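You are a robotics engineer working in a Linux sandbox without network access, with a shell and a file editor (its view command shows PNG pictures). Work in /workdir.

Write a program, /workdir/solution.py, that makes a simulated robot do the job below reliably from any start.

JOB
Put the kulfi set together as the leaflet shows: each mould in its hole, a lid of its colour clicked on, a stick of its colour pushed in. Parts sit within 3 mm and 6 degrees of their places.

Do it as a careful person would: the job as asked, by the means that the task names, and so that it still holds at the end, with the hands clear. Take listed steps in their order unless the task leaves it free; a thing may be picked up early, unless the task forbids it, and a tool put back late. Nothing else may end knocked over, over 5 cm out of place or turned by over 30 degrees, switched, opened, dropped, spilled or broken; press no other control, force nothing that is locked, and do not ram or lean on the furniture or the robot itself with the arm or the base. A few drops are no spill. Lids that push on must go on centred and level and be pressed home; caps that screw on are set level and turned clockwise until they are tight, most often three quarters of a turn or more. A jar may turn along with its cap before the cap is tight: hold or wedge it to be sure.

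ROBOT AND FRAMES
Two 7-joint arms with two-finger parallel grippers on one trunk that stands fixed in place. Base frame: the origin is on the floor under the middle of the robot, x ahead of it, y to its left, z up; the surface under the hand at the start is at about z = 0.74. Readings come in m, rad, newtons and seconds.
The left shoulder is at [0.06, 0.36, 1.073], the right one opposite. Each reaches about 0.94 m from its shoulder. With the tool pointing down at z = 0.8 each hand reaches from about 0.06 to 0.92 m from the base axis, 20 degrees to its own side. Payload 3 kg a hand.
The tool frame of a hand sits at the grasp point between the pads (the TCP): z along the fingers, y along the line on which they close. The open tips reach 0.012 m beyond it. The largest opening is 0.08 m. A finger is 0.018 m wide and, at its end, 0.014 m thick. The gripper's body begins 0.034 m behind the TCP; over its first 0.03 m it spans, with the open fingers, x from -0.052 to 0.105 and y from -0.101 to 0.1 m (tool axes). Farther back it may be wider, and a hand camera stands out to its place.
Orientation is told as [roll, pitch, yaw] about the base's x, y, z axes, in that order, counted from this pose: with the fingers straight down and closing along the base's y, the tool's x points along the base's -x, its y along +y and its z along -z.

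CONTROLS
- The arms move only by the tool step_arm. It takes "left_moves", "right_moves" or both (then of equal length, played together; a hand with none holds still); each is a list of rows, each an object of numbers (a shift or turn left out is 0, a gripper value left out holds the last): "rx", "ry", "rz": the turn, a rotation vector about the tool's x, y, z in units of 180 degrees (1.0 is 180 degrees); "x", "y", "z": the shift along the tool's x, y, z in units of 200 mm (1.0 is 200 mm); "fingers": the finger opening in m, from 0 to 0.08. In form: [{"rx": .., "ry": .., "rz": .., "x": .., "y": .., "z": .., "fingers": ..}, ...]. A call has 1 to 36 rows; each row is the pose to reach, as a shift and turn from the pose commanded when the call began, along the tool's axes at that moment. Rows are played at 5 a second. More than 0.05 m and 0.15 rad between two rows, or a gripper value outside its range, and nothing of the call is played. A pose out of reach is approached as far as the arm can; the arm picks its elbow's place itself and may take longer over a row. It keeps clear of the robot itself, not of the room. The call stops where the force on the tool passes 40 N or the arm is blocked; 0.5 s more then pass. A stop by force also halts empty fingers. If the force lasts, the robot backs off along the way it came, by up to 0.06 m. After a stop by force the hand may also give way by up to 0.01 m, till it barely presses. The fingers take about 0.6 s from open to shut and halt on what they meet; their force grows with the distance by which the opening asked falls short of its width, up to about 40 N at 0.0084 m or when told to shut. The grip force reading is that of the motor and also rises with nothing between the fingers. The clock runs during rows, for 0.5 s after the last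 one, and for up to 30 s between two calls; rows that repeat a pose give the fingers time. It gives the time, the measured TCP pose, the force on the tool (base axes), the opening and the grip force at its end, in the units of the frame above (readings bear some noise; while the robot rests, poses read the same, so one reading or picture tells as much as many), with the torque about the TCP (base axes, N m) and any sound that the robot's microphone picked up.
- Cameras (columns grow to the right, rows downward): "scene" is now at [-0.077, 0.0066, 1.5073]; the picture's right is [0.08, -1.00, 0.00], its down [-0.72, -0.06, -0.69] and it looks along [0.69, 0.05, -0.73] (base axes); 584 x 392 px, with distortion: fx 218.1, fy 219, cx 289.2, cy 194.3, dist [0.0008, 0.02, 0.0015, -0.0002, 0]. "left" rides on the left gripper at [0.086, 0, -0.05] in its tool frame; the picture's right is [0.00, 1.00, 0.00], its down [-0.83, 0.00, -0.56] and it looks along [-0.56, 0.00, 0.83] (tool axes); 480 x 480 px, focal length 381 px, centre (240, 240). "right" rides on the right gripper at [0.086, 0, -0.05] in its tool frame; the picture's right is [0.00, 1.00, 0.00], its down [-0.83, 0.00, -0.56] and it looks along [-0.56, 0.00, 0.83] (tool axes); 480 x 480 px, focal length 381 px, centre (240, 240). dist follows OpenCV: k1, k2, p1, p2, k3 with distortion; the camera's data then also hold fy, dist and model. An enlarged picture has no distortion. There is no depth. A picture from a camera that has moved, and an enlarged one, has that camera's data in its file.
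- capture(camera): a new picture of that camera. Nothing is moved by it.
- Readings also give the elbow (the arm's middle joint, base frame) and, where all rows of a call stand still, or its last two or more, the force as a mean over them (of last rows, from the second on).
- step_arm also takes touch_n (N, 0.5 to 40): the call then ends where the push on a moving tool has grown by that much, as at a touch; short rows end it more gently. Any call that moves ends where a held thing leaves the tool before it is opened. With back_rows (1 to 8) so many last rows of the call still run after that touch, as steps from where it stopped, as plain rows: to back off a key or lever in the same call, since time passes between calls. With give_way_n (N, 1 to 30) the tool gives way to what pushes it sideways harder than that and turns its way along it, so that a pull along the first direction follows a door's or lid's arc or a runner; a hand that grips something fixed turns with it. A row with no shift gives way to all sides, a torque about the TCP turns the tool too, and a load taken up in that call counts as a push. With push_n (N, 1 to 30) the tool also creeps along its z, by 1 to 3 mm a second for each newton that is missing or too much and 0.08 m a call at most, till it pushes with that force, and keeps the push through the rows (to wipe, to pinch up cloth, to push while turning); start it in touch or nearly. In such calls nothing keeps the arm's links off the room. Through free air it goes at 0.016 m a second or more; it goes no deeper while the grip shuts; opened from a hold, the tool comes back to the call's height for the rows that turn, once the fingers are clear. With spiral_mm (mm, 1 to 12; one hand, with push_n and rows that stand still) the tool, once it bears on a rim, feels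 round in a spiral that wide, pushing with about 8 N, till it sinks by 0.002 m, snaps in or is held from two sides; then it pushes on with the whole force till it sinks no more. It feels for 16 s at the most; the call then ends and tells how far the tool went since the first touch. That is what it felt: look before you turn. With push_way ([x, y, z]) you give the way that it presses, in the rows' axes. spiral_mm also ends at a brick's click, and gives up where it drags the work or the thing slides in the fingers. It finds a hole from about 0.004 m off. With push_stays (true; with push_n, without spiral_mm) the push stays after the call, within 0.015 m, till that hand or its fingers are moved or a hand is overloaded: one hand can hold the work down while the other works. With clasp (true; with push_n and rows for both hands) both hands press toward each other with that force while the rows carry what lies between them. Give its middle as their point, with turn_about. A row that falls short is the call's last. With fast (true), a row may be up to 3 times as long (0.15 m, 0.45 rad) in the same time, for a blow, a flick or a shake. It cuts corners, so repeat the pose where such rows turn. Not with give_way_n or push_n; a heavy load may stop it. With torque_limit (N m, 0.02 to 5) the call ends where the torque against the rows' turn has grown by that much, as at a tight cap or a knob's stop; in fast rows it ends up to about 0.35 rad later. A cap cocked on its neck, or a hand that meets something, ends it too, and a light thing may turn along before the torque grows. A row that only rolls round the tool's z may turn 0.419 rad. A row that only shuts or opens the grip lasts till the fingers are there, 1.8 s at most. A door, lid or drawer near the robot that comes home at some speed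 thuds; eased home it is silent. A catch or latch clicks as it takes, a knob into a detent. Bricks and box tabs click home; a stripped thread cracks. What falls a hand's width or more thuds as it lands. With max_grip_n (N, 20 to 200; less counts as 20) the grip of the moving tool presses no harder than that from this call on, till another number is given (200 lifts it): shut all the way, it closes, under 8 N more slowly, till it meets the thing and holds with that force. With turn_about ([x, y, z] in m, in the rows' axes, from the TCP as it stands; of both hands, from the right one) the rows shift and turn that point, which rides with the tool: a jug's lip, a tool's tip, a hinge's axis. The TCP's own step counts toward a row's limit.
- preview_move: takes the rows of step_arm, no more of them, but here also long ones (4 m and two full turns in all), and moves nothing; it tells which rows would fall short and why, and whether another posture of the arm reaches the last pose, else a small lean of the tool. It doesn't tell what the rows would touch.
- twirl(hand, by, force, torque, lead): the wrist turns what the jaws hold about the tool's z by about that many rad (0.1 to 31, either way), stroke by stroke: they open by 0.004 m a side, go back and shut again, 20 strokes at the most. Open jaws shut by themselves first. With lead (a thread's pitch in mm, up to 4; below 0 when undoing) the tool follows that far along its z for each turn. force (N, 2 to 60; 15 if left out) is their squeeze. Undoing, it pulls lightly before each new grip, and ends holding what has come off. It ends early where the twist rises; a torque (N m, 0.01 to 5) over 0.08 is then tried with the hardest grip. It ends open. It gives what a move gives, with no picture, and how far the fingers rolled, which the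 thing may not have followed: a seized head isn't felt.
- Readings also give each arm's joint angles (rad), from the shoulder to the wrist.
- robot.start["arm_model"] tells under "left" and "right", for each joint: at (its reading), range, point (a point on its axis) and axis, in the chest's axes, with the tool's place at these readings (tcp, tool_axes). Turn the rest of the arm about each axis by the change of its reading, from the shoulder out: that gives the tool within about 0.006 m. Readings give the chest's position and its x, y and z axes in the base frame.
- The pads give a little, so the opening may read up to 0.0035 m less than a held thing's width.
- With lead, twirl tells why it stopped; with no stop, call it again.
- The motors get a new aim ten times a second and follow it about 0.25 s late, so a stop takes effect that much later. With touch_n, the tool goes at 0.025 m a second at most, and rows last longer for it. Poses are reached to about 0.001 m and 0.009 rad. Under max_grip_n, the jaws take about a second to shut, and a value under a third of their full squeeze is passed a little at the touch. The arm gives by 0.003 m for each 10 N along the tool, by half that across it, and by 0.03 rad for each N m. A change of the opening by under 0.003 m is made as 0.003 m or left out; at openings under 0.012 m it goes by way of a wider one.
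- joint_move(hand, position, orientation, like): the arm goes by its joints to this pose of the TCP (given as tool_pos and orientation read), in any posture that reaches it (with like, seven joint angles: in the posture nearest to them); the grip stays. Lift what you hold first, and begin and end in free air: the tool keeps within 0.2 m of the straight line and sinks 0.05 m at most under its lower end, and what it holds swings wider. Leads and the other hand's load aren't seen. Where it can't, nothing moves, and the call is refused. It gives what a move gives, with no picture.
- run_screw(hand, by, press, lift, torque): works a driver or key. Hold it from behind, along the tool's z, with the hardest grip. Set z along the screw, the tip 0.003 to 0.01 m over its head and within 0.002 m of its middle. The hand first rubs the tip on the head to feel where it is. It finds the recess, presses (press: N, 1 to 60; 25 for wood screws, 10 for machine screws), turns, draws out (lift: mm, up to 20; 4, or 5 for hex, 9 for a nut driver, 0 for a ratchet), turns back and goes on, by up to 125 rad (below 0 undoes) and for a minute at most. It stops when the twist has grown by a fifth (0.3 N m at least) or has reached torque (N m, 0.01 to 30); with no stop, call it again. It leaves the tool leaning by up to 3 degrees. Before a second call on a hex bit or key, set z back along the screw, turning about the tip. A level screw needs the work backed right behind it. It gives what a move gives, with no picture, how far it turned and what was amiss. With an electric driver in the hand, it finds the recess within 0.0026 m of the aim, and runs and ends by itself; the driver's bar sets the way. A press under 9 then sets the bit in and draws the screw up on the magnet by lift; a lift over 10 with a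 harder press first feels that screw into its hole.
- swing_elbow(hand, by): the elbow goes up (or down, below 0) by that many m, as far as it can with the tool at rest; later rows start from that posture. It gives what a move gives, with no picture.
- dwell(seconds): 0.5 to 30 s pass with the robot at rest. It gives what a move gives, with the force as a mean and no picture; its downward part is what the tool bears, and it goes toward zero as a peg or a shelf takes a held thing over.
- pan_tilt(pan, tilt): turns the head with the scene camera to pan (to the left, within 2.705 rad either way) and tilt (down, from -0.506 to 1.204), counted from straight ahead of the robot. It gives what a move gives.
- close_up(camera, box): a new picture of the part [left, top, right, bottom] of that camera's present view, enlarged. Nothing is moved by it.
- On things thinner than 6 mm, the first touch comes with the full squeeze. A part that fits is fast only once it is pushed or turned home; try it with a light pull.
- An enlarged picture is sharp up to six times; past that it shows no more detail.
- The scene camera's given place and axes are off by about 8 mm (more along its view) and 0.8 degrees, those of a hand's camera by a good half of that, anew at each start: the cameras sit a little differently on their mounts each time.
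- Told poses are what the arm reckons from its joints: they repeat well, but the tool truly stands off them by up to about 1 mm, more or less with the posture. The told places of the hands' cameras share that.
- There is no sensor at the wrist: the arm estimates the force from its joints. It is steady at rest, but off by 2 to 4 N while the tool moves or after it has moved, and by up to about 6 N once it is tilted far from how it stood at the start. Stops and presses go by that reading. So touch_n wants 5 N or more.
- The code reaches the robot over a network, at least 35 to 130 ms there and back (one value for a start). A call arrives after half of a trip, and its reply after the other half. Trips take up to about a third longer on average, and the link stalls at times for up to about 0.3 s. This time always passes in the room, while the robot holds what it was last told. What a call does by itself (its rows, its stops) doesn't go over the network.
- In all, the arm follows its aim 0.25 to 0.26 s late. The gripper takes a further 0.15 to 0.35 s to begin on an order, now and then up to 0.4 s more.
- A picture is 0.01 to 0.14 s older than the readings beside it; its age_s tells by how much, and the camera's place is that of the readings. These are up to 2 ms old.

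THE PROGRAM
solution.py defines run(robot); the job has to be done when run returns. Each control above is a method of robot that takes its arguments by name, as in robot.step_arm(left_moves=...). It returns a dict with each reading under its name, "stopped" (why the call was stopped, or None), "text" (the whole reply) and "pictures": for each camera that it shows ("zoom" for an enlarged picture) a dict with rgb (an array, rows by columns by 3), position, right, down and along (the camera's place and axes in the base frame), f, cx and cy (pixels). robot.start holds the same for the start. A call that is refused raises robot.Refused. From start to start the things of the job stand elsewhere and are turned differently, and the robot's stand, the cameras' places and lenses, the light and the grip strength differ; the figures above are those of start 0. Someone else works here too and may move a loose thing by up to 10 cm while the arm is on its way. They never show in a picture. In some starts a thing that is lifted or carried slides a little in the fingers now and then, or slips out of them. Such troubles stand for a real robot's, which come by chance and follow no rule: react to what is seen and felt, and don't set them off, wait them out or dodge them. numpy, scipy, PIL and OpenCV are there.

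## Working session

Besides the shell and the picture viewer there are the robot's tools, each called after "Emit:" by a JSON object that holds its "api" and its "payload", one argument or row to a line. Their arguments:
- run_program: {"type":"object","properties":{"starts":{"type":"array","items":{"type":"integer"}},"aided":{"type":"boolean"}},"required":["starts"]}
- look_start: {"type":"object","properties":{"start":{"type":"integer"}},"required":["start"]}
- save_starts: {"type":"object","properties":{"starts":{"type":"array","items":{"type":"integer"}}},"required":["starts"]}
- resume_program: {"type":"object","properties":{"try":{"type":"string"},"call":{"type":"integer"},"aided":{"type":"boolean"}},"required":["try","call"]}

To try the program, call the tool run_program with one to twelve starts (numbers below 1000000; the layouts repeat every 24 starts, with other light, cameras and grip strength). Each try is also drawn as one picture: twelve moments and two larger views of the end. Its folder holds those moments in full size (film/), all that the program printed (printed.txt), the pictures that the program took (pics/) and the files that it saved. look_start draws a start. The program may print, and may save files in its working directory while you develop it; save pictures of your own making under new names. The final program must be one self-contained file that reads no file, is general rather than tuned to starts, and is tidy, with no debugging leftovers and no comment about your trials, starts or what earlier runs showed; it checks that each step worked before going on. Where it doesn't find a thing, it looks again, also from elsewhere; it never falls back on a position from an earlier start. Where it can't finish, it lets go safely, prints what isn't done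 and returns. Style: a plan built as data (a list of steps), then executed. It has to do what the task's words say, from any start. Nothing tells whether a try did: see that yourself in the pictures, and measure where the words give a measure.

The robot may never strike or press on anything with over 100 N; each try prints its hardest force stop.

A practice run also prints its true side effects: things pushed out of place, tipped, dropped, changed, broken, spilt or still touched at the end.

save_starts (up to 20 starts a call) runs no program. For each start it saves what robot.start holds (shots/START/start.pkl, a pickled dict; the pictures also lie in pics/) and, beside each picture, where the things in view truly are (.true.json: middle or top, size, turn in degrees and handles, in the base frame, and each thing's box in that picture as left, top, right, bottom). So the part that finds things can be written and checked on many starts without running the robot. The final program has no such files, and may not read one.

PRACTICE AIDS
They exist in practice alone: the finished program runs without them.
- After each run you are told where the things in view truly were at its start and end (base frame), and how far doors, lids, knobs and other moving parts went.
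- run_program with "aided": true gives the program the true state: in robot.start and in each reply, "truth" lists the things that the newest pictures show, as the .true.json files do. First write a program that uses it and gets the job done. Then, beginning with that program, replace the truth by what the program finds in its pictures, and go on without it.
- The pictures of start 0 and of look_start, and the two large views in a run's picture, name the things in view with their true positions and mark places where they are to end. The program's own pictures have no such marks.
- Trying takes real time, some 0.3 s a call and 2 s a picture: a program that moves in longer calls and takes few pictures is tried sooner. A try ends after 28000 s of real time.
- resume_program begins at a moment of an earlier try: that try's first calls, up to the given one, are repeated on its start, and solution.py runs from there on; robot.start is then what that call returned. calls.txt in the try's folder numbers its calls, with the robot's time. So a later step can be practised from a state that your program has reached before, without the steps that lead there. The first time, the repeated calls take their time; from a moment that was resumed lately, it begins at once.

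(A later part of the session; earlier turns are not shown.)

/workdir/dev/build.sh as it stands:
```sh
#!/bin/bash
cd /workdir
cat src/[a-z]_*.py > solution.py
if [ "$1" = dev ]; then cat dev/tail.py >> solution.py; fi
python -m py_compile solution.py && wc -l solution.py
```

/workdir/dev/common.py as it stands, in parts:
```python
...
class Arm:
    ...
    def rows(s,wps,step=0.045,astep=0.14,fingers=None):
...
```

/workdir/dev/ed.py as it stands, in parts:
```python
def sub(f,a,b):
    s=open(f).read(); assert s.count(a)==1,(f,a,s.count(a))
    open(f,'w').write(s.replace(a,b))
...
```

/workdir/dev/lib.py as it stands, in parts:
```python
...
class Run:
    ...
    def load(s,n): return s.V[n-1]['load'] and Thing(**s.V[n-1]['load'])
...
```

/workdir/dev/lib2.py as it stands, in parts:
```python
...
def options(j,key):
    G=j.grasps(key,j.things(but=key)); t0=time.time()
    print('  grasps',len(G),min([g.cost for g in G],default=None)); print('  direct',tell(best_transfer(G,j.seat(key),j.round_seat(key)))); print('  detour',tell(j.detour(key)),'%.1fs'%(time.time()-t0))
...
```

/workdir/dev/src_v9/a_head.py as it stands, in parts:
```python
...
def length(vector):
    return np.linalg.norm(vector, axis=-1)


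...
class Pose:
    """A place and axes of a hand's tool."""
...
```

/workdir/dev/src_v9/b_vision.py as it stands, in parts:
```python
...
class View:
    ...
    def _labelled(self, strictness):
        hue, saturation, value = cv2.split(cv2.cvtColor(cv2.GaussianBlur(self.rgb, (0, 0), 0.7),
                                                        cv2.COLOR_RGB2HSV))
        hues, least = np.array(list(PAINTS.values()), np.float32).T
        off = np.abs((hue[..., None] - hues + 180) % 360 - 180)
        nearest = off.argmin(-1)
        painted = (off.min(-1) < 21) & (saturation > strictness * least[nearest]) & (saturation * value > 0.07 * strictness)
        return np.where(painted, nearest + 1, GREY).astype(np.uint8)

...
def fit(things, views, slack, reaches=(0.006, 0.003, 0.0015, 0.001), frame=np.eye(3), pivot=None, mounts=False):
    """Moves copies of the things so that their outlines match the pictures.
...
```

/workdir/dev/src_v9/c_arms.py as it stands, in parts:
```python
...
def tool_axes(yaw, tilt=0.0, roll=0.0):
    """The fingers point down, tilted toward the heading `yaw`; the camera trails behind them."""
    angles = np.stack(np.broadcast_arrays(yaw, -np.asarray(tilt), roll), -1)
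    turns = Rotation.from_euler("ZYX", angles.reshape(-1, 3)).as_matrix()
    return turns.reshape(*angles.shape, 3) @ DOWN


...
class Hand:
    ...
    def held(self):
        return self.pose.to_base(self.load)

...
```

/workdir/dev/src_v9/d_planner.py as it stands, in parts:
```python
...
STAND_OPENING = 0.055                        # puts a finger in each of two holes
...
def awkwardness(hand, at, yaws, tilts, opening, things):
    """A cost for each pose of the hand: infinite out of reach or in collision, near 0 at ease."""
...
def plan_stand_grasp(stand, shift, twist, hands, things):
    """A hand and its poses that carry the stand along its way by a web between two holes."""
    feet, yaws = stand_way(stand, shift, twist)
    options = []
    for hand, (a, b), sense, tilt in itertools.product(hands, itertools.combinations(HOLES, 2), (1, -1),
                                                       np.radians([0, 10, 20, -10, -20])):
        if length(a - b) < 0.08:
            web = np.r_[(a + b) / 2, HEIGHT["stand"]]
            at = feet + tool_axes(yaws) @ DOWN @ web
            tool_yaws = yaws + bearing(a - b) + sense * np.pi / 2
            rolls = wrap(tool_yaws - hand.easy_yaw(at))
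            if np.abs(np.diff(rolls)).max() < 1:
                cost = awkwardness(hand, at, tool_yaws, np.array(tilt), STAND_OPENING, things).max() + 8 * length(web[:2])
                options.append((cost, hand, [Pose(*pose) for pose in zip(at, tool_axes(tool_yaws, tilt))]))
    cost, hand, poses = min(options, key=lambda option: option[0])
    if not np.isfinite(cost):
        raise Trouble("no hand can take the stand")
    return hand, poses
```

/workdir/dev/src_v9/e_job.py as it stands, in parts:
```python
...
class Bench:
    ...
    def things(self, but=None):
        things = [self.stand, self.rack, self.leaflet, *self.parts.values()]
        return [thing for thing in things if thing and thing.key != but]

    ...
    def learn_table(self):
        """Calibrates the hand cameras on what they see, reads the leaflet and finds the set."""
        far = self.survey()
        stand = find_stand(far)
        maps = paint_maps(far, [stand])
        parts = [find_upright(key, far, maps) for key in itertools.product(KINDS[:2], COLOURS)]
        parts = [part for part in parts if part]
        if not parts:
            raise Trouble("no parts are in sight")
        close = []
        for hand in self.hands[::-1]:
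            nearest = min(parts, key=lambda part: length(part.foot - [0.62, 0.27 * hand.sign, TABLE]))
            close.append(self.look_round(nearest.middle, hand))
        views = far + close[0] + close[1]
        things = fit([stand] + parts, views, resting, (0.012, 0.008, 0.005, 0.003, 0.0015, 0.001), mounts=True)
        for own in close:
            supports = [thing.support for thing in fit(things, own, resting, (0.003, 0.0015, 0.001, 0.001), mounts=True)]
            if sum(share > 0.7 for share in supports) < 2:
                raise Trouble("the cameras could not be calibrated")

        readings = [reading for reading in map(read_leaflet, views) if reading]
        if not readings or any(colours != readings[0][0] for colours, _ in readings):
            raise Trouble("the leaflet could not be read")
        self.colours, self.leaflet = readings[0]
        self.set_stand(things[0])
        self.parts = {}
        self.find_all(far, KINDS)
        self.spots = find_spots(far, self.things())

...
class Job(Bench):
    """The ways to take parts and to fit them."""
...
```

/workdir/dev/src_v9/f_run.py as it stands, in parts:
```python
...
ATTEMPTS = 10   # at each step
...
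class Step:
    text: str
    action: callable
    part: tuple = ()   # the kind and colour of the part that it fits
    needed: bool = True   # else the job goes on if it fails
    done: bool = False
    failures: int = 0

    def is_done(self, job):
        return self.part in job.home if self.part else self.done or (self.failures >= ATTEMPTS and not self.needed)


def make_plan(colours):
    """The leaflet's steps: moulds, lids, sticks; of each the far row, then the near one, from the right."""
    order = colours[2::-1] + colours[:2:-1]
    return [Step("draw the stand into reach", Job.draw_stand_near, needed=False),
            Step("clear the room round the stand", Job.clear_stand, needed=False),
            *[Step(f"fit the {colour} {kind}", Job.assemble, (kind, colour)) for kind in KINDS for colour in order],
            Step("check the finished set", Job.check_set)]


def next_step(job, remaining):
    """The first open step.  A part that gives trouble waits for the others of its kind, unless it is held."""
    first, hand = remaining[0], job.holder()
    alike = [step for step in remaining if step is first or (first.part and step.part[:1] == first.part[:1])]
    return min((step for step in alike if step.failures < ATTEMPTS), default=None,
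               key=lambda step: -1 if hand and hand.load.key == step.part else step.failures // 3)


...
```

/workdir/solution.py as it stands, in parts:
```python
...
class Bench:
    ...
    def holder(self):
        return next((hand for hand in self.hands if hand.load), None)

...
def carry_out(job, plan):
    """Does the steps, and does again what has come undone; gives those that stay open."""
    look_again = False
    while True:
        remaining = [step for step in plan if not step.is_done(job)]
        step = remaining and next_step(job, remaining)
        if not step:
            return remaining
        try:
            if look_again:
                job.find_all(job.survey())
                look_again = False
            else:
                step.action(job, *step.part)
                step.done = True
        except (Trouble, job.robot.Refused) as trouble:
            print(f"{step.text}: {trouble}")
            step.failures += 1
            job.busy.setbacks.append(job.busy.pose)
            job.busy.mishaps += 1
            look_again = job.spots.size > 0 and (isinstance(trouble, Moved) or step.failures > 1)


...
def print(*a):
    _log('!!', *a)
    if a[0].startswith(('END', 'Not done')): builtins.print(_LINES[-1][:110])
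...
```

```bash
cd /workdir; sed -n 310,610p src/b_vision.py
```

```text
                continue
            points, normals, local = points[found], normals[found], view.local(points[found])
            slope = np.c_[normals, -np.sum(normals * local[:, :2], axis=1) / local[:, 2]]
            slope *= view.f / local[:, 2:]
            in_base = slope @ view.axes.T
            arms = points - thing.at(pivots[k])
            rows = np.c_[in_base @ frame, np.cross(arms, in_base) @ frame]
            columns = np.arange(6) + 6 * k
            for c, camera in enumerate(cameras):
                if camera is view.mount:
                    rows = np.c_[rows, -slope, -np.cross(local, slope)]
                    columns = np.r_[columns, np.arange(6) + 6 * (len(things) + c)]
            spread = max(0.6, 0.35 * reach * view.f / local[:, 2].mean())
            blocks.append((rows, columns, offsets[found], spread))
        step = np.zeros(len(moved))
        for softness in (3, 1.5, 1, 1):
            matrix, pull = np.diag(stiffness), -stiffness * moved
            for rows, columns, offsets, spread in blocks:
                misses = (offsets - rows @ step[columns]) / (spread * softness)
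                weights = min(1, 40 / len(rows)) / spread ** 2 / (1 + misses ** 2) ** 2
                matrix[np.ix_(columns, columns)] += rows.T @ (rows * weights[:, None])
                pull[columns] += rows.T @ (offsets * weights)
            step = np.linalg.solve(matrix, pull)
        moved += step
        for thing, height, change in zip(things, pivots, step.reshape(-1, 6)):
            centre = thing.at(height) + frame @ change[:3]
            thing.axes = turn(frame @ change[3:]) @ thing.axes
            thing.foot = centre - thing.axis * height
        for camera, change in zip(cameras, step.reshape(-1, 6)[len(things):]):
            camera += change
    for thing in things:
        thing.support = support(thing, views)
    return things


def support(thing, views, within=0.0012):
    """The share of the thing's outline that lies on edges of its colour."""
    hits, shown = 0, 0
    for view in views:
        points, _, offsets, found = find_edges(thing, view, within)
        if len(points):
            limit = np.maximum(2.4, within * view.f / view.local(points)[:, 2])
            hits += np.sum(found & (np.abs(offsets) < limit))
            shown += len(points)
    return hits / (shown + 10)


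def snugness(thing, views):
    """Like the support, but an edge counts the more, the closer it lies and the more it crosses the axis."""
    hits, shown = 0, 0
    for view in views:
        _, normals, offsets, found = find_edges(thing, view, 0.001)
        weights = 1 + 5 * (normals @ unit(view.project(thing.middle) - view.project(thing.foot) + 1e-9)) ** 2
        hits += np.sum(weights * found / (1 + offsets ** 2))
        shown += weights.sum()
    return hits / (shown + 20)


def resting(thing):
    """The slack of a thing at rest: standing on the table or in the rack, or else fallen."""
    if thing.kind == "stand":
        return [0.02, 0.02, 0, 0, 0, 0.2]
    if not thing.level:
        return [0.02, 0.02, 0.0005, 0.02, 0.02, 0.3]
    return [0.02, 0.02, 0, 0.03, 0.03, 0] if thing.kind == "stick" else [0.02, 0.02, 0, 0, 0, 0]


def close_by(thing):
    """The same in a close picture, where its size tells how far off it is better than the arm does."""
    return np.maximum(resting(thing), [0, 0, 0.002, 0, 0, 0])


# ---------------------------------------------------------------- finding things

# Discs (radius, height) well inside each part.
CORES = {"mould": [(0.012, 0.030), (0.015, 0.055), (0.018, 0.078)],
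         "lid": [(0.021, 0.002), (0.022, 0.010)],
         "stick": [(0.004, 0.063), (0.004, 0.075), (0.004, 0.087)]}


def grid_point(row, column, z):
    return np.array([WORK_AREA[0] + row * GRID, WORK_AREA[2] + column * GRID, z])


def disc(radius):
    reach = round(radius / GRID)
    kernel = np.hypot(*np.mgrid[-reach:reach + 1, -reach:reach + 1]) <= reach + 0.3
    return np.float32(kernel / kernel.sum())


def peaks(score, count, least):
    score = score.copy()
    for _ in range(count):
        row, column = np.unravel_index(score.argmax(), score.shape)
        if score[row, column] < least:
            return
        yield row, column
        cv2.circle(score, (int(column), int(row)), round(0.03 / GRID), 0, -1)


def best_places(views, images, z, masks, step):
    """Where a flat pattern at height z lies: (score, yaw, place), best first.

    `masks` gives the pattern's bright region and its darker ones, from its own coordinates.
    """
    total, count = 0, 0
    for view, image in zip(views, images):
        flat = view.from_above(np.where(view.masked, -1, image).astype(np.float32), z, -1)[::2, ::2]
        total, count = total + flat.clip(0), count + (flat >= 0)
    mosaic = np.float32(total / (count + 0.05))
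    cells = np.moveaxis(np.mgrid[-42:43, -42:43], 0, -1) * 2 * GRID
    options = []
    for yaw in np.radians(np.arange(0, 180, step)):
        bright, *darker = [cv2.filter2D(mosaic, -1, np.float32(mask / mask.sum()))
                           for mask in masks(cells @ turn(UP * yaw)[:2, :2])]
        score = np.prod([(bright - level).clip(0) for level in darker], axis=0)
        row, column = np.unravel_index(score.argmax(), score.shape)
        options.append((score.max(), yaw, grid_point(2 * row, 2 * column, TABLE)))
    return sorted(options, key=lambda option: -option[0])


def find_stand(views):
    """The white plate with six holes."""
    def masks(local):
        edge = (np.abs(local) - STAND_HALF).max(-1)
        hole = np.linalg.norm(local[:, :, None] - HOLES, axis=-1).min(-1) - HOLE_RADIUS
        return (edge < -0.003) & (hole > 0.003), hole < -0.003, (edge > 0.004) & (edge < 0.018)

    whites = [np.minimum(view.rgb.min(-1), 1.8) for view in views]
    stands = [Thing("stand", "white", foot, turn(UP * yaw))
              for _, yaw, foot in best_places(views, whites, TABLE + HEIGHT["stand"], masks, 6)[:3]]
    return max(fit(stands, views, resting, (0.010, 0.006, 0.003, 0.0015)), key=lambda s: s.support)


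def find_rack(views):
    """The wooden block that the sticks come in."""
    def masks(local):
        edge = (np.abs(local) - RACK_HALF).max(-1)
        return edge < 0, (edge > 0.002) & (edge < 0.016)

    woods = [view.labels == LABEL["wood"] for view in views]
    score, yaw, foot = best_places(views, woods, TABLE + HEIGHT["rack"], masks, 2)[0]
    return Thing("rack", "wood", foot, turn(UP * yaw), score)


def find_spots(views, things):
    """Places where a part may be put down: among the things, or beside them and well inside the grey top."""
    bare = 0
    for view in views:
        rgb = cv2.GaussianBlur(view.rgb, (0, 0), 2)
        grey = (np.ptp(rgb, axis=-1) < 0.08 * rgb.mean(-1)) & (np.abs(rgb.mean(-1) - 1) < 0.3)
        bare = bare + view.from_above(np.float32(~view.masked * (2 * grey - 1)), TABLE, 0)
    contours = cv2.findContours(np.uint8(bare > 0), cv2.RETR_EXTERNAL, cv2.CHAIN_APPROX_SIMPLE)[0]
    columns, rows = max(contours, key=cv2.contourArea)[:, 0].T
    feet = np.array([thing.foot for thing in things])
    corners = np.array([grid_point(*cell, TABLE) for cell in zip(rows, columns)])
    spots = np.array([(x, y, TABLE) for x in np.arange(feet[:, 0].min(), WORK_AREA[1], 0.02)
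                      for y in np.arange(*WORK_AREA[2:], 0.02)])
    hulls = [cv2.convexHull(np.float32(points[:, :2])) for points in (feet, corners)]
    among, on_top = np.array([[cv2.pointPolygonTest(hull, (x, y), True) for x, y, _ in spots] for hull in hulls])
    return spots[(among > -0.01) | ((among > -0.25) & (on_top > 0.08))]


def read_leaflet(view):
    """The leaflet's "from above" panel: its colours, row by row from the top left, and its pose."""
    discs = []
    for colour in COLOURS:
        mask = cv2.morphologyEx(np.uint8(view.labels == LABEL[colour]), cv2.MORPH_CLOSE, np.ones((3, 3)))
        for contour in cv2.findContours(mask, cv2.RETR_EXTERNAL, cv2.CHAIN_APPROX_NONE)[0]:
            area = cv2.contourArea(contour)
            if area > 60 and len(contour) > 5:
                centre, (short, long), _ = cv2.fitEllipse(contour)
                if abs(area - np.pi / 4 * short * long) < 0.05 * area and long < 2 * short:
                    discs.append((colour, np.array(centre), area))
    lattice = np.array([[i, j, 0.0] for j in (0.5, -0.5) for i in (-1, 0, 1)]) * LEAFLET_PITCH
    for _, middle, area in discs:
        six = [d for d in discs if np.linalg.norm(d[1] - middle) < 2.7 * area ** 0.5 and 0.6 < d[2] / area < 1.6]
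        if sorted(d[0] for d in six) != sorted(COLOURS):
            continue
        spots = view.on_plane(np.array([d[1] for d in six]), TABLE + LEAFLET_PANEL_Z)
        spots -= spots.mean(0)
        right = np.linalg.svd(spots)[2][0]
        right *= -np.sign(right[1])
        far_first = np.argsort(-spots @ np.cross(UP, right))
        order = [k for row in far_first.reshape(2, 3) for k in sorted(row, key=lambda k: spots[k] @ right)]
        pixels = np.array([six[k][1] for k in order])
        heights = TABLE + LEAFLET_PANEL_Z + lattice[:, 1] * np.cos(LEAFLET_LEAN)
        spots = np.array([view.on_plane(pixel, z)[0] for pixel, z in zip(pixels, heights)])
        right = unit(lattice[:, 0] @ spots)
        up = UP * np.cos(LEAFLET_LEAN) + np.cross(UP, right) * np.sin(LEAFLET_LEAN)
        panel = Thing("leaflet", "white", spots.mean(0), np.array([right, up, np.cross(right, up)]).T)
        if np.abs(panel.to_base(lattice) - spots).max() < 0.15 * LEAFLET_PITCH:
            return [six[k][0] for k in order], panel
    return None


def paint_maps(views, known):
    """The pictures' labels, unseen where the hand or a known thing is in the way."""
    maps = []
    for view in views:
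        labels = np.where(view.masked, UNSEEN, view.labels).astype(np.uint8)
        for thing in known:
            cover = cv2.dilate(np.uint8(view.covered(*pieces(thing))), np.ones((7, 7))) > 0
            own = thing.kind == "leaflet" or labels == LABEL.get(thing.colour, GREY)
            labels[cover & own] = UNSEEN
        maps.append(labels)
    return maps


def votes(views, maps, colour, discs):
    """How far the pictures agree, at each place of the table, on discs (radius, z) of this colour."""
    counts = np.zeros(2, object)
    for radius, z in discs:
        flats = np.array([view.from_above(labels, z, UNSEEN) for view, labels in zip(views, maps)])
        for k, label in enumerate((LABEL[colour], GREY)):
            counts[k] += cv2.filter2D(np.float32((flats == label).sum(0)), -1, disc(radius)) / len(discs)
    return counts[0] / (counts[0] + 2 * counts[1] + 1)


def find_upright(key, views, maps):
    """The likeliest pose of a part that stands on the table or in the rack."""
    kind, colour = key
    z = TABLE + LOOSE_FOOT[kind]
    score = votes(views, maps, colour, [(radius, z + height) for radius, height in CORES[kind]])
    guesses = [Thing(kind, colour, grid_point(row, column, z), sunk=HEIGHT["rack"] * (kind == "stick"))
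               for row, column in peaks(score, 3, 0.2)]
    return max(fit(guesses, views, resting), key=lambda guess: guess.support) if guesses else None


def find_paint(colour, views, maps):
    """Points where the pictures agree on something of this colour, the likeliest first."""
    levels = TABLE + np.arange(0.006, 0.12, 0.008)
    scores = np.array([votes(views, maps, colour, [(0.004, z)]) for z in levels])
    blurred = np.array([cv2.GaussianBlur(score, (0, 0), 3) for score in scores])
    return [grid_point(row, column, levels[blurred[:, row, column].argmax()])
            for row, column in peaks(blurred.max(0), 3, 0.12)]


def find_fallen(key, point, views, maps):
    """The pose, however it is turned, in which a part near the point best covers its paint."""
    part = Thing(*key, point)
    sights = []
    for view, labels in zip(views, maps):
        near = view.covered(point + np.array(list(itertools.product((-0.06, 0.06), repeat=3))))
        paint = (labels == LABEL[part.colour]) & near
        if paint.sum() > 40:
            worth = np.select([paint, labels == GREY, view.labels == LABEL[part.colour]], [1, -1, 0], -0.25)
            sights.append((view, 4 * worth[::2, ::2] / paint.sum()))
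    if len(sights) < 2:
        return None
    clouds = [np.vstack([circle(*c, 16) for c in piece]) for piece in SHAPES[part.kind]]

    def cover(guess):
        placed = [guess.to_base(cloud) for cloud in clouds]
        total = 0
        for view, worth in sights:
            mask = np.zeros(worth.shape, np.uint8)
            for cloud in placed:
                flat = np.clip(view.project(cloud), -999, 999)
                cv2.fillConvexPoly(mask, cv2.convexHull(np.int32(8 * flat)), 1, shift=4)
            total += worth[mask > 0].sum()
        return total / len(sights) - 100 * max(0, TABLE - 0.003 - np.vstack(placed)[:, 2].min())

    def climbed(guess, steps):
        best = cover(guess)
        for step in steps:
            for _ in range(6):
                start = guess
                for change in np.vstack([np.eye(5), -np.eye(5)]) * step:
                    other = part.posed(guess.middle + change[:3], unit(guess.axes @ np.r_[30 * change[3:], 1]))
                    score = cover(other)
                    if score > best:
                        guess, best = other, score
                if guess is start:
                    break
        return guess

    axes = [heading(yaw) * np.sin(lean) + UP * np.cos(lean) for lean in np.linspace(0, np.pi, 5)
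            for yaw in np.linspace(0, 2 * np.pi, round(1 + 9 * np.sin(lean)), endpoint=False)]
    rough = sorted((climbed(part.posed(point, axis), (0.010, 0.005)) for axis in axes), key=cover)
    guesses = [climbed(guess, (0.003, 0.002, 0.001)) for guess in rough[-5:]]
    if part.kind == "lid":   # its plate looks the same from both sides, and it mostly lies flat on the table
        flat = [leaning(key, spot, lean) for spot in (point, guesses[-1].middle) for lean in (0, np.pi)]
        guesses += [replace(lid, foot=lid.at(LID_PLATE), axes=swing(UP, -lid.axis)) for lid in guesses]
        guesses += fit(flat, views, resting, (0.016, 0.010, 0.006, 0.003))
    guesses = fit(guesses, views, [0.004, 0.004, 0.004, 0.15, 0.15, 0.15], (0.004, 0.003, 0.0015, 0.001))
    return max(guesses, key=lambda guess: guess.support + 0.5 * cover(guess))


def stray_paint(view, point):
    """Whether a picture shows, close to the point, a part's colour where no such part is known."""
    labels = paint_maps([view], view.scene)[0]
    near = view.covered(np.r_[point[:2], TABLE] + np.vstack([circle(0.09, 0.0), circle(0.06, 0.03)]))
    stray = near & np.isin(labels, [LABEL[colour] for colour in COLOURS])
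    width = max(5, round(0.008 * view.f / view.local(point)[2]))
    return cv2.erode(np.uint8(stray), np.ones((width, width)), borderValue=0).any()
```

```bash
cd /workdir; cat dev/ed.py; dev/build.sh; awk 'length>120{print FILENAME": "FNR": "length}' src/*.py; python -m pyflakes solution.py 2>&1 | head; python - <<'E'
import re,ast
s=open('/workdir/solution.py').read()
t=ast.parse(s)
names=set()
for n in ast.walk(t):
    if isinstance(n,(ast.FunctionDef,ast.ClassDef)): names.add(n.name)
for n in t.body:
    if isinstance(n,ast.Assign):
        for x in ast.walk(n.targets[0]):
            if isinstance(x,ast.Name): names.add(x.id)
for n in sorted(names):
    if len(re.findall(r'\b'+n+r'\b',s))<2: print('unused',n)
E
cat dev/truth.txt | head -5 | cut -c1-300; ls shots | tr '\n' ' '
```

```text
def sub(f,a,b):
    s=open(f).read(); assert s.count(a)==1,(f,a,s.count(a))
    open(f,'w').write(s.replace(a,b))
H,V,A,P,J,R=[f'/workdir/src/{n}.py' for n in('a_head','b_vision','c_arms','d_planner','e_job','f_run')]
T='/workdir/dev/tail.py'
1972 solution.py
src/b_vision.py: 120: 124
src/d_planner.py: 229: 122
src/e_job.py: 134: 121
python3.13: No module named pyflakes
unused run
0 [0.5035, 0.3296, 1.0091] [0.4809, -0.0646, 1.0439] [-0.0001, -0.0, 1.0731] [0.077, 0.812] (392, 584, 3) 381.4 381.4
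    kulfi stand [0.727, 0.124, 0.765] [0.216, 0.14, 0.05] 165.0 0 [0.74, 0.79]
    red mould [0.816, 0.291, 0.78] [0.042, 0.042, 0.08] -116.0 0 [0.74, 0.82]
    red stick [0.501, 0.108, 0.791] [0.013, 0.013, 0.092] -86.0 2 [0.745, 0.837]
    yellow mould [0.625, 0.464, 0.78] [0.042, 0.042, 0.08] -18.0 0 [0.74, 0.82]
0 1 10 11 12 13 14 15 16 17 18 19 2 20 21 22 23 3 4 5 6 7 8 9 
```

```bash
cd /workdir; python - <<'E'
exec(open('dev/ed.py').read())
sub(V,'''        painted = (off.min(-1) < 21) & (saturation > strictness * least[nearest]) & (saturation * value > 0.07 * strictness)
''','''        painted = (off.min(-1) < 21) & (np.minimum(saturation / least[nearest], saturation * value / 0.07) > strictness)
''')
sub(P,'''                cost = awkwardness(hand, at, tool_yaws, np.array(tilt), STAND_OPENING, things).max() + 8 * length(web[:2])
                options.append((cost, hand, [Pose(*pose) for pose in zip(at, tool_axes(tool_yaws, tilt))]))
''','''                cost = awkwardness(hand, at, tool_yaws, np.array(tilt), STAND_OPENING, things).max()
                poses = [Pose(*pose) for pose in zip(at, tool_axes(tool_yaws, tilt))]
                options.append((cost + 8 * length(web[:2]), hand, poses))
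''')
sub(J,'''            supports = [thing.support for thing in fit(things, own, resting, (0.003, 0.0015, 0.001, 0.001), mounts=True)]
            if sum(share > 0.7 for share in supports) < 2:
''','''            seen = fit(things, own, resting, (0.003, 0.0015, 0.001, 0.001), mounts=True)
            if sum(thing.support > 0.7 for thing in seen) < 2:
''')
sub(R,'''    part: tuple = ()   # the kind and colour of the part that it fits
    needed: bool = True   # else the job goes on if it fails
''','''    part: tuple = ()      # the kind and colour of the part that it fits
    row: int = 0          # of the stand; the leaflet has a picture for each row and kind
    needed: bool = True   # else the job goes on if it fails
''')
sub(R,'''    order = colours[2::-1] + colours[:2:-1]
''','''    rows = colours[2::-1], colours[:2:-1]
''')
sub(R,'''            *[Step(f"fit the {colour} {kind}", Job.assemble, (kind, colour)) for kind in KINDS for colour in order],
''','''            *[Step(f"fit the {colour} {kind}", Job.assemble, (kind, colour), row)
              for kind in KINDS for row in (0, 1) for colour in rows[row]],
''')
sub(R,'''    """The first open step.  A part that gives trouble waits for the others of its kind, unless it is held."""
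''','''    """The first open step.  A part that gives trouble waits for the rest of its row, in the end for all its kind."""
''')
sub(R,'''    return min((step for step in alike if step.failures < ATTEMPTS), default=None,
               key=lambda step: -1 if hand and hand.load.key == step.part else step.failures // 3)
''','''    return min((step for step in alike if step.failures < ATTEMPTS), default=None,
               key=lambda step: (not hand or hand.load.key != step.part, step.failures // 6, step.row, step.failures // 3))
''')
E
sed -n 1,40p src/f_run.py; awk 'length>120{print FILENAME": "FNR": "length}' src/*.py; cat dev/truth.txt | sed -n 1,20p | cut -c1-150; python - <<'E'
import pickle,glob,numpy as np,os
np.set_printoptions(precision=3,suppress=True,linewidth=200)
seen={}
for d in sorted(glob.glob('/workdir/runs/*')):
    if os.path.exists(d+'/things.pkl') and int(os.path.basename(d)[:3])<36 or d.split('/')[-1].startswith('047'): seen[int(d.split('start')[1])%24]=d
for s,d in sorted(seen.items()):
    T=pickle.load(open(d+'/things.pkl','rb'))
    f=lambda t:'(%.2f,%.2f)'%tuple(t['foot'][:2])
    y=lambda t:'%.0f'%np.degrees(np.arctan2(t['axes'][1,0],t['axes'][0,0]))
    print(s,'S',f(T[0]),y(T[0]),'R',f(T[1]),y(T[1]),'L',f(T[2]),y(T[2]),'\n   M',*[f(t) for t in T if t['kind']=='mould'],'\n   L',*[f(t) for t in T if t['kind']=='lid'])
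E
```

```text
# ---------------------------------------------------------------- the plan

ATTEMPTS = 10   # at each step


@dataclass
class Step:
    text: str
    action: callable
    part: tuple = ()      # the kind and colour of the part that it fits
    row: int = 0          # of the stand; the leaflet has a picture for each row and kind
    needed: bool = True   # else the job goes on if it fails
    done: bool = False
    failures: int = 0

    def is_done(self, job):
        return self.part in job.home if self.part else self.done or (self.failures >= ATTEMPTS and not self.needed)


def make_plan(colours):
    """The leaflet's steps: moulds, lids, sticks; of each the far row, then the near one, from the right."""
    rows = colours[2::-1], colours[:2:-1]
    return [Step("draw the stand into reach", Job.draw_stand_near, needed=False),
            Step("clear the room round the stand", Job.clear_stand, needed=False),
            *[Step(f"fit the {colour} {kind}", Job.assemble, (kind, colour), row)
              for kind in KINDS for row in (0, 1) for colour in rows[row]],
            Step("check the finished set", Job.check_set)]


def next_step(job, remaining):
    """The first open step.  A part that gives trouble waits for the rest of its row, in the end for all its kind."""
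    first, hand = remaining[0], job.holder()
    alike = [step for step in remaining if step is first or (first.part and step.part[:1] == first.part[:1])]
    return min((step for step in alike if step.failures < ATTEMPTS), default=None,
               key=lambda step: (not hand or hand.load.key != step.part, step.failures // 6, step.row, step.failures // 3))


def carry_out(job, plan):
    """Does the steps, and does again what has come undone; gives those that stay open."""
    look_again = False
src/f_run.py: 35: 123
0 [0.5035, 0.3296, 1.0091] [0.4809, -0.0646, 1.0439] [-0.0001, -0.0, 1.0731] [0.077, 0.812] (392, 584, 3) 381.4 381.4
    kulfi stand [0.727, 0.124, 0.765] [0.216, 0.14, 0.05] 165.0 0 [0.74, 0.79]
    red mould [0.816, 0.291, 0.78] [0.042, 0.042, 0.08] -116.0 0 [0.74, 0.82]
    red stick [0.501, 0.108, 0.791] [0.013, 0.013, 0.092] -86.0 2 [0.745, 0.837]
    yellow mould [0.625, 0.464, 0.78] [0.042, 0.042, 0.08] -18.0 0 [0.74, 0.82]
    yellow stick [0.49, 0.242, 0.791] [0.013, 0.013, 0.092] -86.0 2 [0.745, 0.837]
    green mould [0.551, 0.481, 0.78] [0.042, 0.042, 0.08] -22.0 0 [0.74, 0.82]
    green stick [0.504, 0.063, 0.791] [0.013, 0.013, 0.092] -86.0 2 [0.745, 0.837]
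    blue mould [0.726, 0.268, 0.78] [0.042, 0.042, 0.08] 44.0 0 [0.74, 0.82]
    blue stick [0.497, 0.153, 0.791] [0.013, 0.013, 0.092] -86.0 2 [0.745, 0.837]
    pink mould [0.567, 0.326, 0.78] [0.042, 0.042, 0.08] 30.0 0 [0.74, 0.82]
    pink stick [0.508, 0.018, 0.791] [0.013, 0.013, 0.092] -86.0 2 [0.745, 0.837]
    purple mould [0.779, 0.382, 0.78] [0.042, 0.042, 0.08] -51.0 0 [0.74, 0.82]
    purple stick [0.494, 0.197, 0.791] [0.013, 0.013, 0.092] -86.0 2 [0.745, 0.837]
    red lid [0.65, -0.173, 0.749] [0.05, 0.05, 0.018] -175.0 0 [0.74, 0.758]
    yellow lid [0.502, -0.179, 0.749] [0.05, 0.05, 0.018] -103.0 0 [0.74, 0.758]
    green lid [0.781, -0.273, 0.749] [0.05, 0.05, 0.018] 92.0 0 [0.74, 0.758]
1 [0.603, 0.2677, 1.0147] [0.5917, -0.2515, 1.0741] [-0.0, 0.0, 1.0731] [-0.031, 0.773] (392, 584, 3) 381.4 381.4
    kulfi stand [0.806, 0.02, 0.765] [0.216, 0.14, 0.05] 165.0 0 [0.74, 0.79]
    red mould [0.67, 0.276, 0.78] [0.042, 0.042, 0.08] -94.0 0 [0.74, 0.82]
0 S (0.73,0.13) -15 R (0.50,0.13) 94 L (0.92,0.05) -91 
   M (0.82,0.29) (0.63,0.46) (0.55,0.48) (0.73,0.27) (0.78,0.38) (0.57,0.33) 
   L (0.65,-0.17) (0.50,-0.18) (0.78,-0.27) (0.73,-0.11) (0.53,-0.30) (0.58,-0.10)
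1 S (0.81,0.02) -15 R (0.58,-0.02) 82 L (0.97,-0.06) -91 
   M (0.67,0.28) (0.65,0.21) (0.77,0.19) (0.83,0.34) (0.57,0.28) (0.75,0.37) 
   L (0.90,-0.20) (0.93,-0.32) (0.68,-0.14) (0.65,-0.36) (0.81,-0.15) (0.70,-0.26)
2 S (0.79,0.12) -83 R (0.55,0.04) 90 L (0.94,-0.06) -90 
   M (0.66,0.27) (0.61,0.42) (0.61,0.13) (0.55,0.29) (0.76,0.30) (0.48,0.08) 
   L (0.67,-0.16) (0.64,-0.24) (0.86,-0.40) (0.73,-0.06) (0.79,-0.15) (0.72,-0.29)
3 S (0.73,0.04) -23 R (0.51,-0.01) 82 L (0.92,-0.16) -93 
   M (0.72,0.25) (0.64,0.31) (0.85,0.20) (0.66,0.45) (0.58,0.19) (0.67,-0.13) 
   L (0.85,-0.29) (0.78,-0.14) (0.61,-0.25) (0.69,-0.23) (0.65,-0.40) (0.50,-0.24)
4 S (0.70,0.05) -90 R (0.54,0.03) 72 L (0.91,-0.17) -87 
   M (0.80,0.37) (0.67,0.27) (0.65,0.43) (0.55,0.37) (0.51,0.26) (0.91,0.27) 
   L (0.74,-0.14) (0.54,-0.29) (0.52,-0.18) (0.82,0.10) (0.78,-0.28) (0.67,-0.25)
5 S (0.67,0.02) -179 R (0.51,-0.00) 88 L (0.94,-0.20) -88 
   M (0.60,-0.02) (0.67,-0.02) (0.74,-0.02) (0.60,0.05) (0.67,0.05) (0.74,0.05) 
   L (0.60,-0.02) (0.67,-0.02) (0.74,-0.02) (0.63,0.02) (0.67,0.05) (0.74,0.05)
6 S (0.79,-0.05) -98 R (0.51,0.11) 92 L (0.94,-0.11) -90 
   M (0.57,0.32) (0.69,0.30) (0.83,0.11) (0.69,0.19) (0.57,0.44) (0.64,0.39) 
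   L (0.55,-0.34) (0.77,-0.36) (0.64,-0.30) (0.61,0.14) (0.65,-0.42) (0.63,-0.14)
7 S (0.73,0.07) -126 R (0.53,0.00) 78 L (0.93,-0.15) -86 
   M (0.55,0.21) (0.69,0.35) (0.58,0.43) (0.68,0.25) (0.74,0.50) (0.50,0.29) 
   L (0.80,-0.26) (0.64,-0.14) (0.88,-0.34) (0.52,-0.22) (0.78,-0.15) (0.68,-0.38)
8 S (0.78,0.09) -126 R (0.50,0.12) 90 L (0.94,-0.03) -90 
   M (0.77,0.36) (0.52,0.44) (0.67,0.51) (0.58,0.07) (0.63,0.28) (0.78,0.28) 
   L (0.64,-0.18) (0.85,-0.10) (0.76,-0.24) (0.50,-0.26) (0.66,-0.09) (0.54,-0.15)
9 S (0.69,0.08) -89 R (0.51,0.09) 90 L (0.89,0.01) -96 
   M (0.69,0.26) (0.53,0.28) (0.84,0.46) (0.62,0.43) (0.48,0.49) (0.79,0.26) 
   L (0.80,-0.29) (0.61,-0.13) (0.78,-0.10) (0.70,-0.12) (0.81,-0.21) (0.60,-0.26)
10 S (0.73,0.09) -11 R (0.50,0.11) 86 L (0.91,0.01) -95 
   M (0.63,0.44) (0.59,0.36) (0.77,0.23) (0.68,0.28) (0.50,0.37) (0.77,0.34) 
   L (0.70,-0.14) (0.55,-0.31) (0.62,-0.13) (0.83,-0.08) (0.50,-0.14) (0.75,-0.32)
11 S (0.80,-0.05) -157 R (0.60,0.07) 92 L (0.98,-0.13) -92 
   M (0.64,0.28) (0.72,0.21) (0.91,0.35) (0.72,0.31) (0.81,0.22) (0.69,0.13) 
   L (0.60,-0.40) (0.69,-0.38) (0.90,0.10) (0.58,-0.18) (0.65,-0.28) (0.86,-0.33)
12 S (0.78,0.09) -78 R (0.51,0.16) 98 L (0.95,0.06) -87 
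   M (0.79,0.29) (0.52,0.35) (0.68,0.35) (0.66,0.46) (0.77,0.49) (0.63,0.24) 
   L (0.64,-0.15) (0.55,-0.28) (0.55,-0.15) (0.89,-0.09) (0.62,0.14) (0.58,-0.03)
13 S (0.78,0.21) -107 R (0.53,0.00) 84 L (0.95,0.00) -88 
   M (0.68,0.03) (0.63,-0.08) (0.52,0.47) (0.59,0.40) (0.75,0.41) (0.59,0.30) 
   L (0.68,-0.38) (0.90,-0.19) (0.76,-0.20) (0.50,-0.36) (0.64,-0.18) (0.51,-0.23)
14 S (0.71,0.05) -90 R (0.53,0.05) 88 L (0.89,-0.12) -91 
   M (0.82,0.17) (0.79,0.33) (0.67,0.20) (0.53,0.42) (0.64,0.38) (0.56,0.28) 
   L (0.53,-0.39) (0.48,-0.18) (0.64,-0.29) (0.80,-0.21) (0.65,-0.19) (0.72,-0.12)
15 S (0.76,0.03) -5 R (0.55,0.14) 96 L (0.99,0.04) -86 
   M (0.66,0.29) (0.67,0.49) (0.87,0.51) (0.75,0.57) (0.86,0.27) (0.74,0.30) 
   L (0.80,-0.40) (0.63,-0.15) (0.84,-0.25) (0.72,-0.18) (0.79,-0.13) (0.55,-0.09)
16 S (0.80,0.17) -14 R (0.60,0.10) 90 L (0.99,0.01) -87 
   M (0.52,0.20) (0.75,0.45) (0.83,0.36) (0.62,0.41) (0.73,0.63) (0.94,0.47) 
   L (0.87,-0.26) (0.64,-0.22) (0.74,-0.02) (0.87,-0.07) (0.60,-0.14) (0.80,-0.16)
17 S (0.77,0.04) -117 R (0.49,-0.03) 92 L (0.93,-0.17) -92 
   M (0.72,0.45) (0.56,0.30) (0.58,0.09) (0.64,0.26) (0.68,0.35) (0.81,0.36) 
   L (0.52,-0.35) (0.83,-0.40) (0.58,-0.05) (0.82,-0.29) (0.81,-0.20) (0.59,-0.17)
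18 S (0.72,0.14) -94 R (0.54,0.09) 92 L (0.89,0.07) -99 
   M (0.59,0.41) (0.79,0.31) (0.71,0.37) (0.78,0.46) (0.56,0.29) (0.66,0.50) 
   L (0.64,-0.11) (0.55,-0.12) (0.78,-0.06) (0.53,-0.23) (0.85,-0.19) (0.65,-0.34)
19 S (0.73,0.09) -115 R (0.52,0.05) 86 L (0.90,-0.09) -87 
   M (0.49,0.26) (0.64,0.31) (0.57,0.39) (0.72,0.40) (0.79,0.36) (0.57,0.30) 
   L (0.63,-0.24) (0.85,-0.42) (0.71,-0.39) (0.64,-0.16) (0.51,-0.21) (0.58,-0.39)
20 S (0.74,0.07) -20 R (0.55,0.10) 86 L (0.93,-0.06) -94 
   M (0.69,0.23) (0.66,0.31) (0.85,0.35) (0.62,0.46) (0.46,0.19) (0.49,0.32) 
   L (0.84,-0.20) (0.81,-0.11) (0.50,-0.20) (0.68,-0.37) (0.55,-0.09) (0.65,-0.19)
21 S (0.83,0.12) -6 R (0.62,0.22) 92 L (1.03,0.05) -86 
   M (0.60,0.44) (0.79,0.30) (0.68,0.51) (0.89,0.28) (0.70,0.43) (0.91,0.42) 
   L (0.65,-0.18) (0.68,-0.08) (0.64,0.01) (0.80,-0.15) (0.82,-0.27) (0.81,-0.03)
22 S (0.75,-0.05) -148 R (0.50,-0.06) 86 L (0.93,-0.22) -93 
   M (0.52,0.27) (0.74,0.10) (0.74,0.17) (0.61,0.17) (0.62,0.33) (0.50,0.20) 
   L (0.72,-0.39) (0.55,-0.38) (0.70,-0.23) (0.70,-0.50) (0.80,-0.26) (0.54,-0.27)
23 S (0.79,0.00) -164 R (0.58,0.00) 90 L (0.97,-0.13) -89 
   M (0.67,0.16) (0.86,0.18) (0.54,0.28) (0.63,0.27) (0.65,0.36) (0.80,0.32) 
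   L (0.60,-0.21) (0.87,-0.39) (0.84,-0.26) (0.74,-0.16) (0.69,-0.26) (0.61,-0.35)
```

```bash
cd /workdir; python - <<'E'
exec(open('dev/ed.py').read())
sub(R,'''    first, hand = remaining[0], job.holder()
''','''    first, held = remaining[0], [hand.load.key for hand in job.hands if hand.load]
''')
sub(R,'''(not hand or hand.load.key != step.part, step.failures // 6''','''(step.part not in held, step.failures // 6''')
sub(R,'''        except (Trouble, job.robot.Refused) as trouble:
''','''        except (Trouble, job.robot.Refused, np.linalg.LinAlgError, cv2.error) as trouble:
''')
E
awk 'length>120{print FILENAME": "FNR": "length}' src/*.py; dev/build.sh; tail -70 solution.py
```

```text
1975 solution.py
    def withdraw(self):
        self.free_hands()
        for hand in self.hands:
            self.park(hand)
# ---------------------------------------------------------------- the plan

ATTEMPTS = 10   # at each step


@dataclass
class Step:
    text: str
    action: callable
    part: tuple = ()      # the kind and colour of the part that it fits
    row: int = 0          # of the stand; the leaflet has a picture for each row and kind
    needed: bool = True   # else the job goes on if it fails
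    done: bool = False
    failures: int = 0

    def is_done(self, job):
        return self.part in job.home if self.part else self.done or (self.failures >= ATTEMPTS and not self.needed)


def make_plan(colours):
    """The leaflet's steps: moulds, lids, sticks; of each the far row, then the near one, from the right."""
    rows = colours[2::-1], colours[:2:-1]
    return [Step("draw the stand into reach", Job.draw_stand_near, needed=False),
            Step("clear the room round the stand", Job.clear_stand, needed=False),
            *[Step(f"fit the {colour} {kind}", Job.assemble, (kind, colour), row)
              for kind in KINDS for row in (0, 1) for colour in rows[row]],
            Step("check the finished set", Job.check_set)]


def next_step(job, remaining):
    """The first open step.  A part that gives trouble waits for the rest of its row, in the end for all its kind."""
    first, held = remaining[0], [hand.load.key for hand in job.hands if hand.load]
    alike = [step for step in remaining if step is first or (first.part and step.part[:1] == first.part[:1])]
    return min((step for step in alike if step.failures < ATTEMPTS), default=None,
               key=lambda step: (step.part not in held, step.failures // 6, step.row, step.failures // 3))


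def carry_out(job, plan):
    """Does the steps, and does again what has come undone; gives those that stay open."""
    look_again = False
    while True:
        remaining = [step for step in plan if not step.is_done(job)]
        step = remaining and next_step(job, remaining)
        if not step:
            return remaining
        try:
            if look_again:
                job.find_all(job.survey())
                look_again = False
            else:
                step.action(job, *step.part)
                step.done = True
        except (Trouble, job.robot.Refused, np.linalg.LinAlgError, cv2.error) as trouble:
            print(f"{step.text}: {trouble}")
            step.failures += 1
            job.busy.setbacks.append(job.busy.pose)
            job.busy.mishaps += 1
            look_again = job.spots.size > 0 and (isinstance(trouble, Moved) or step.failures > 1)


def run(robot):
    job = Job(robot)
    remaining = carry_out(job, [Step("find the set and read the leaflet", Job.learn_table)])
    remaining = remaining or carry_out(job, make_plan(job.colours))
    remaining += carry_out(job, [Step("let go and take the hands away", Job.withdraw)])
    print("Not done: " + "; ".join(step.text for step in remaining) if remaining else "The kulfi set is put together.")
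```

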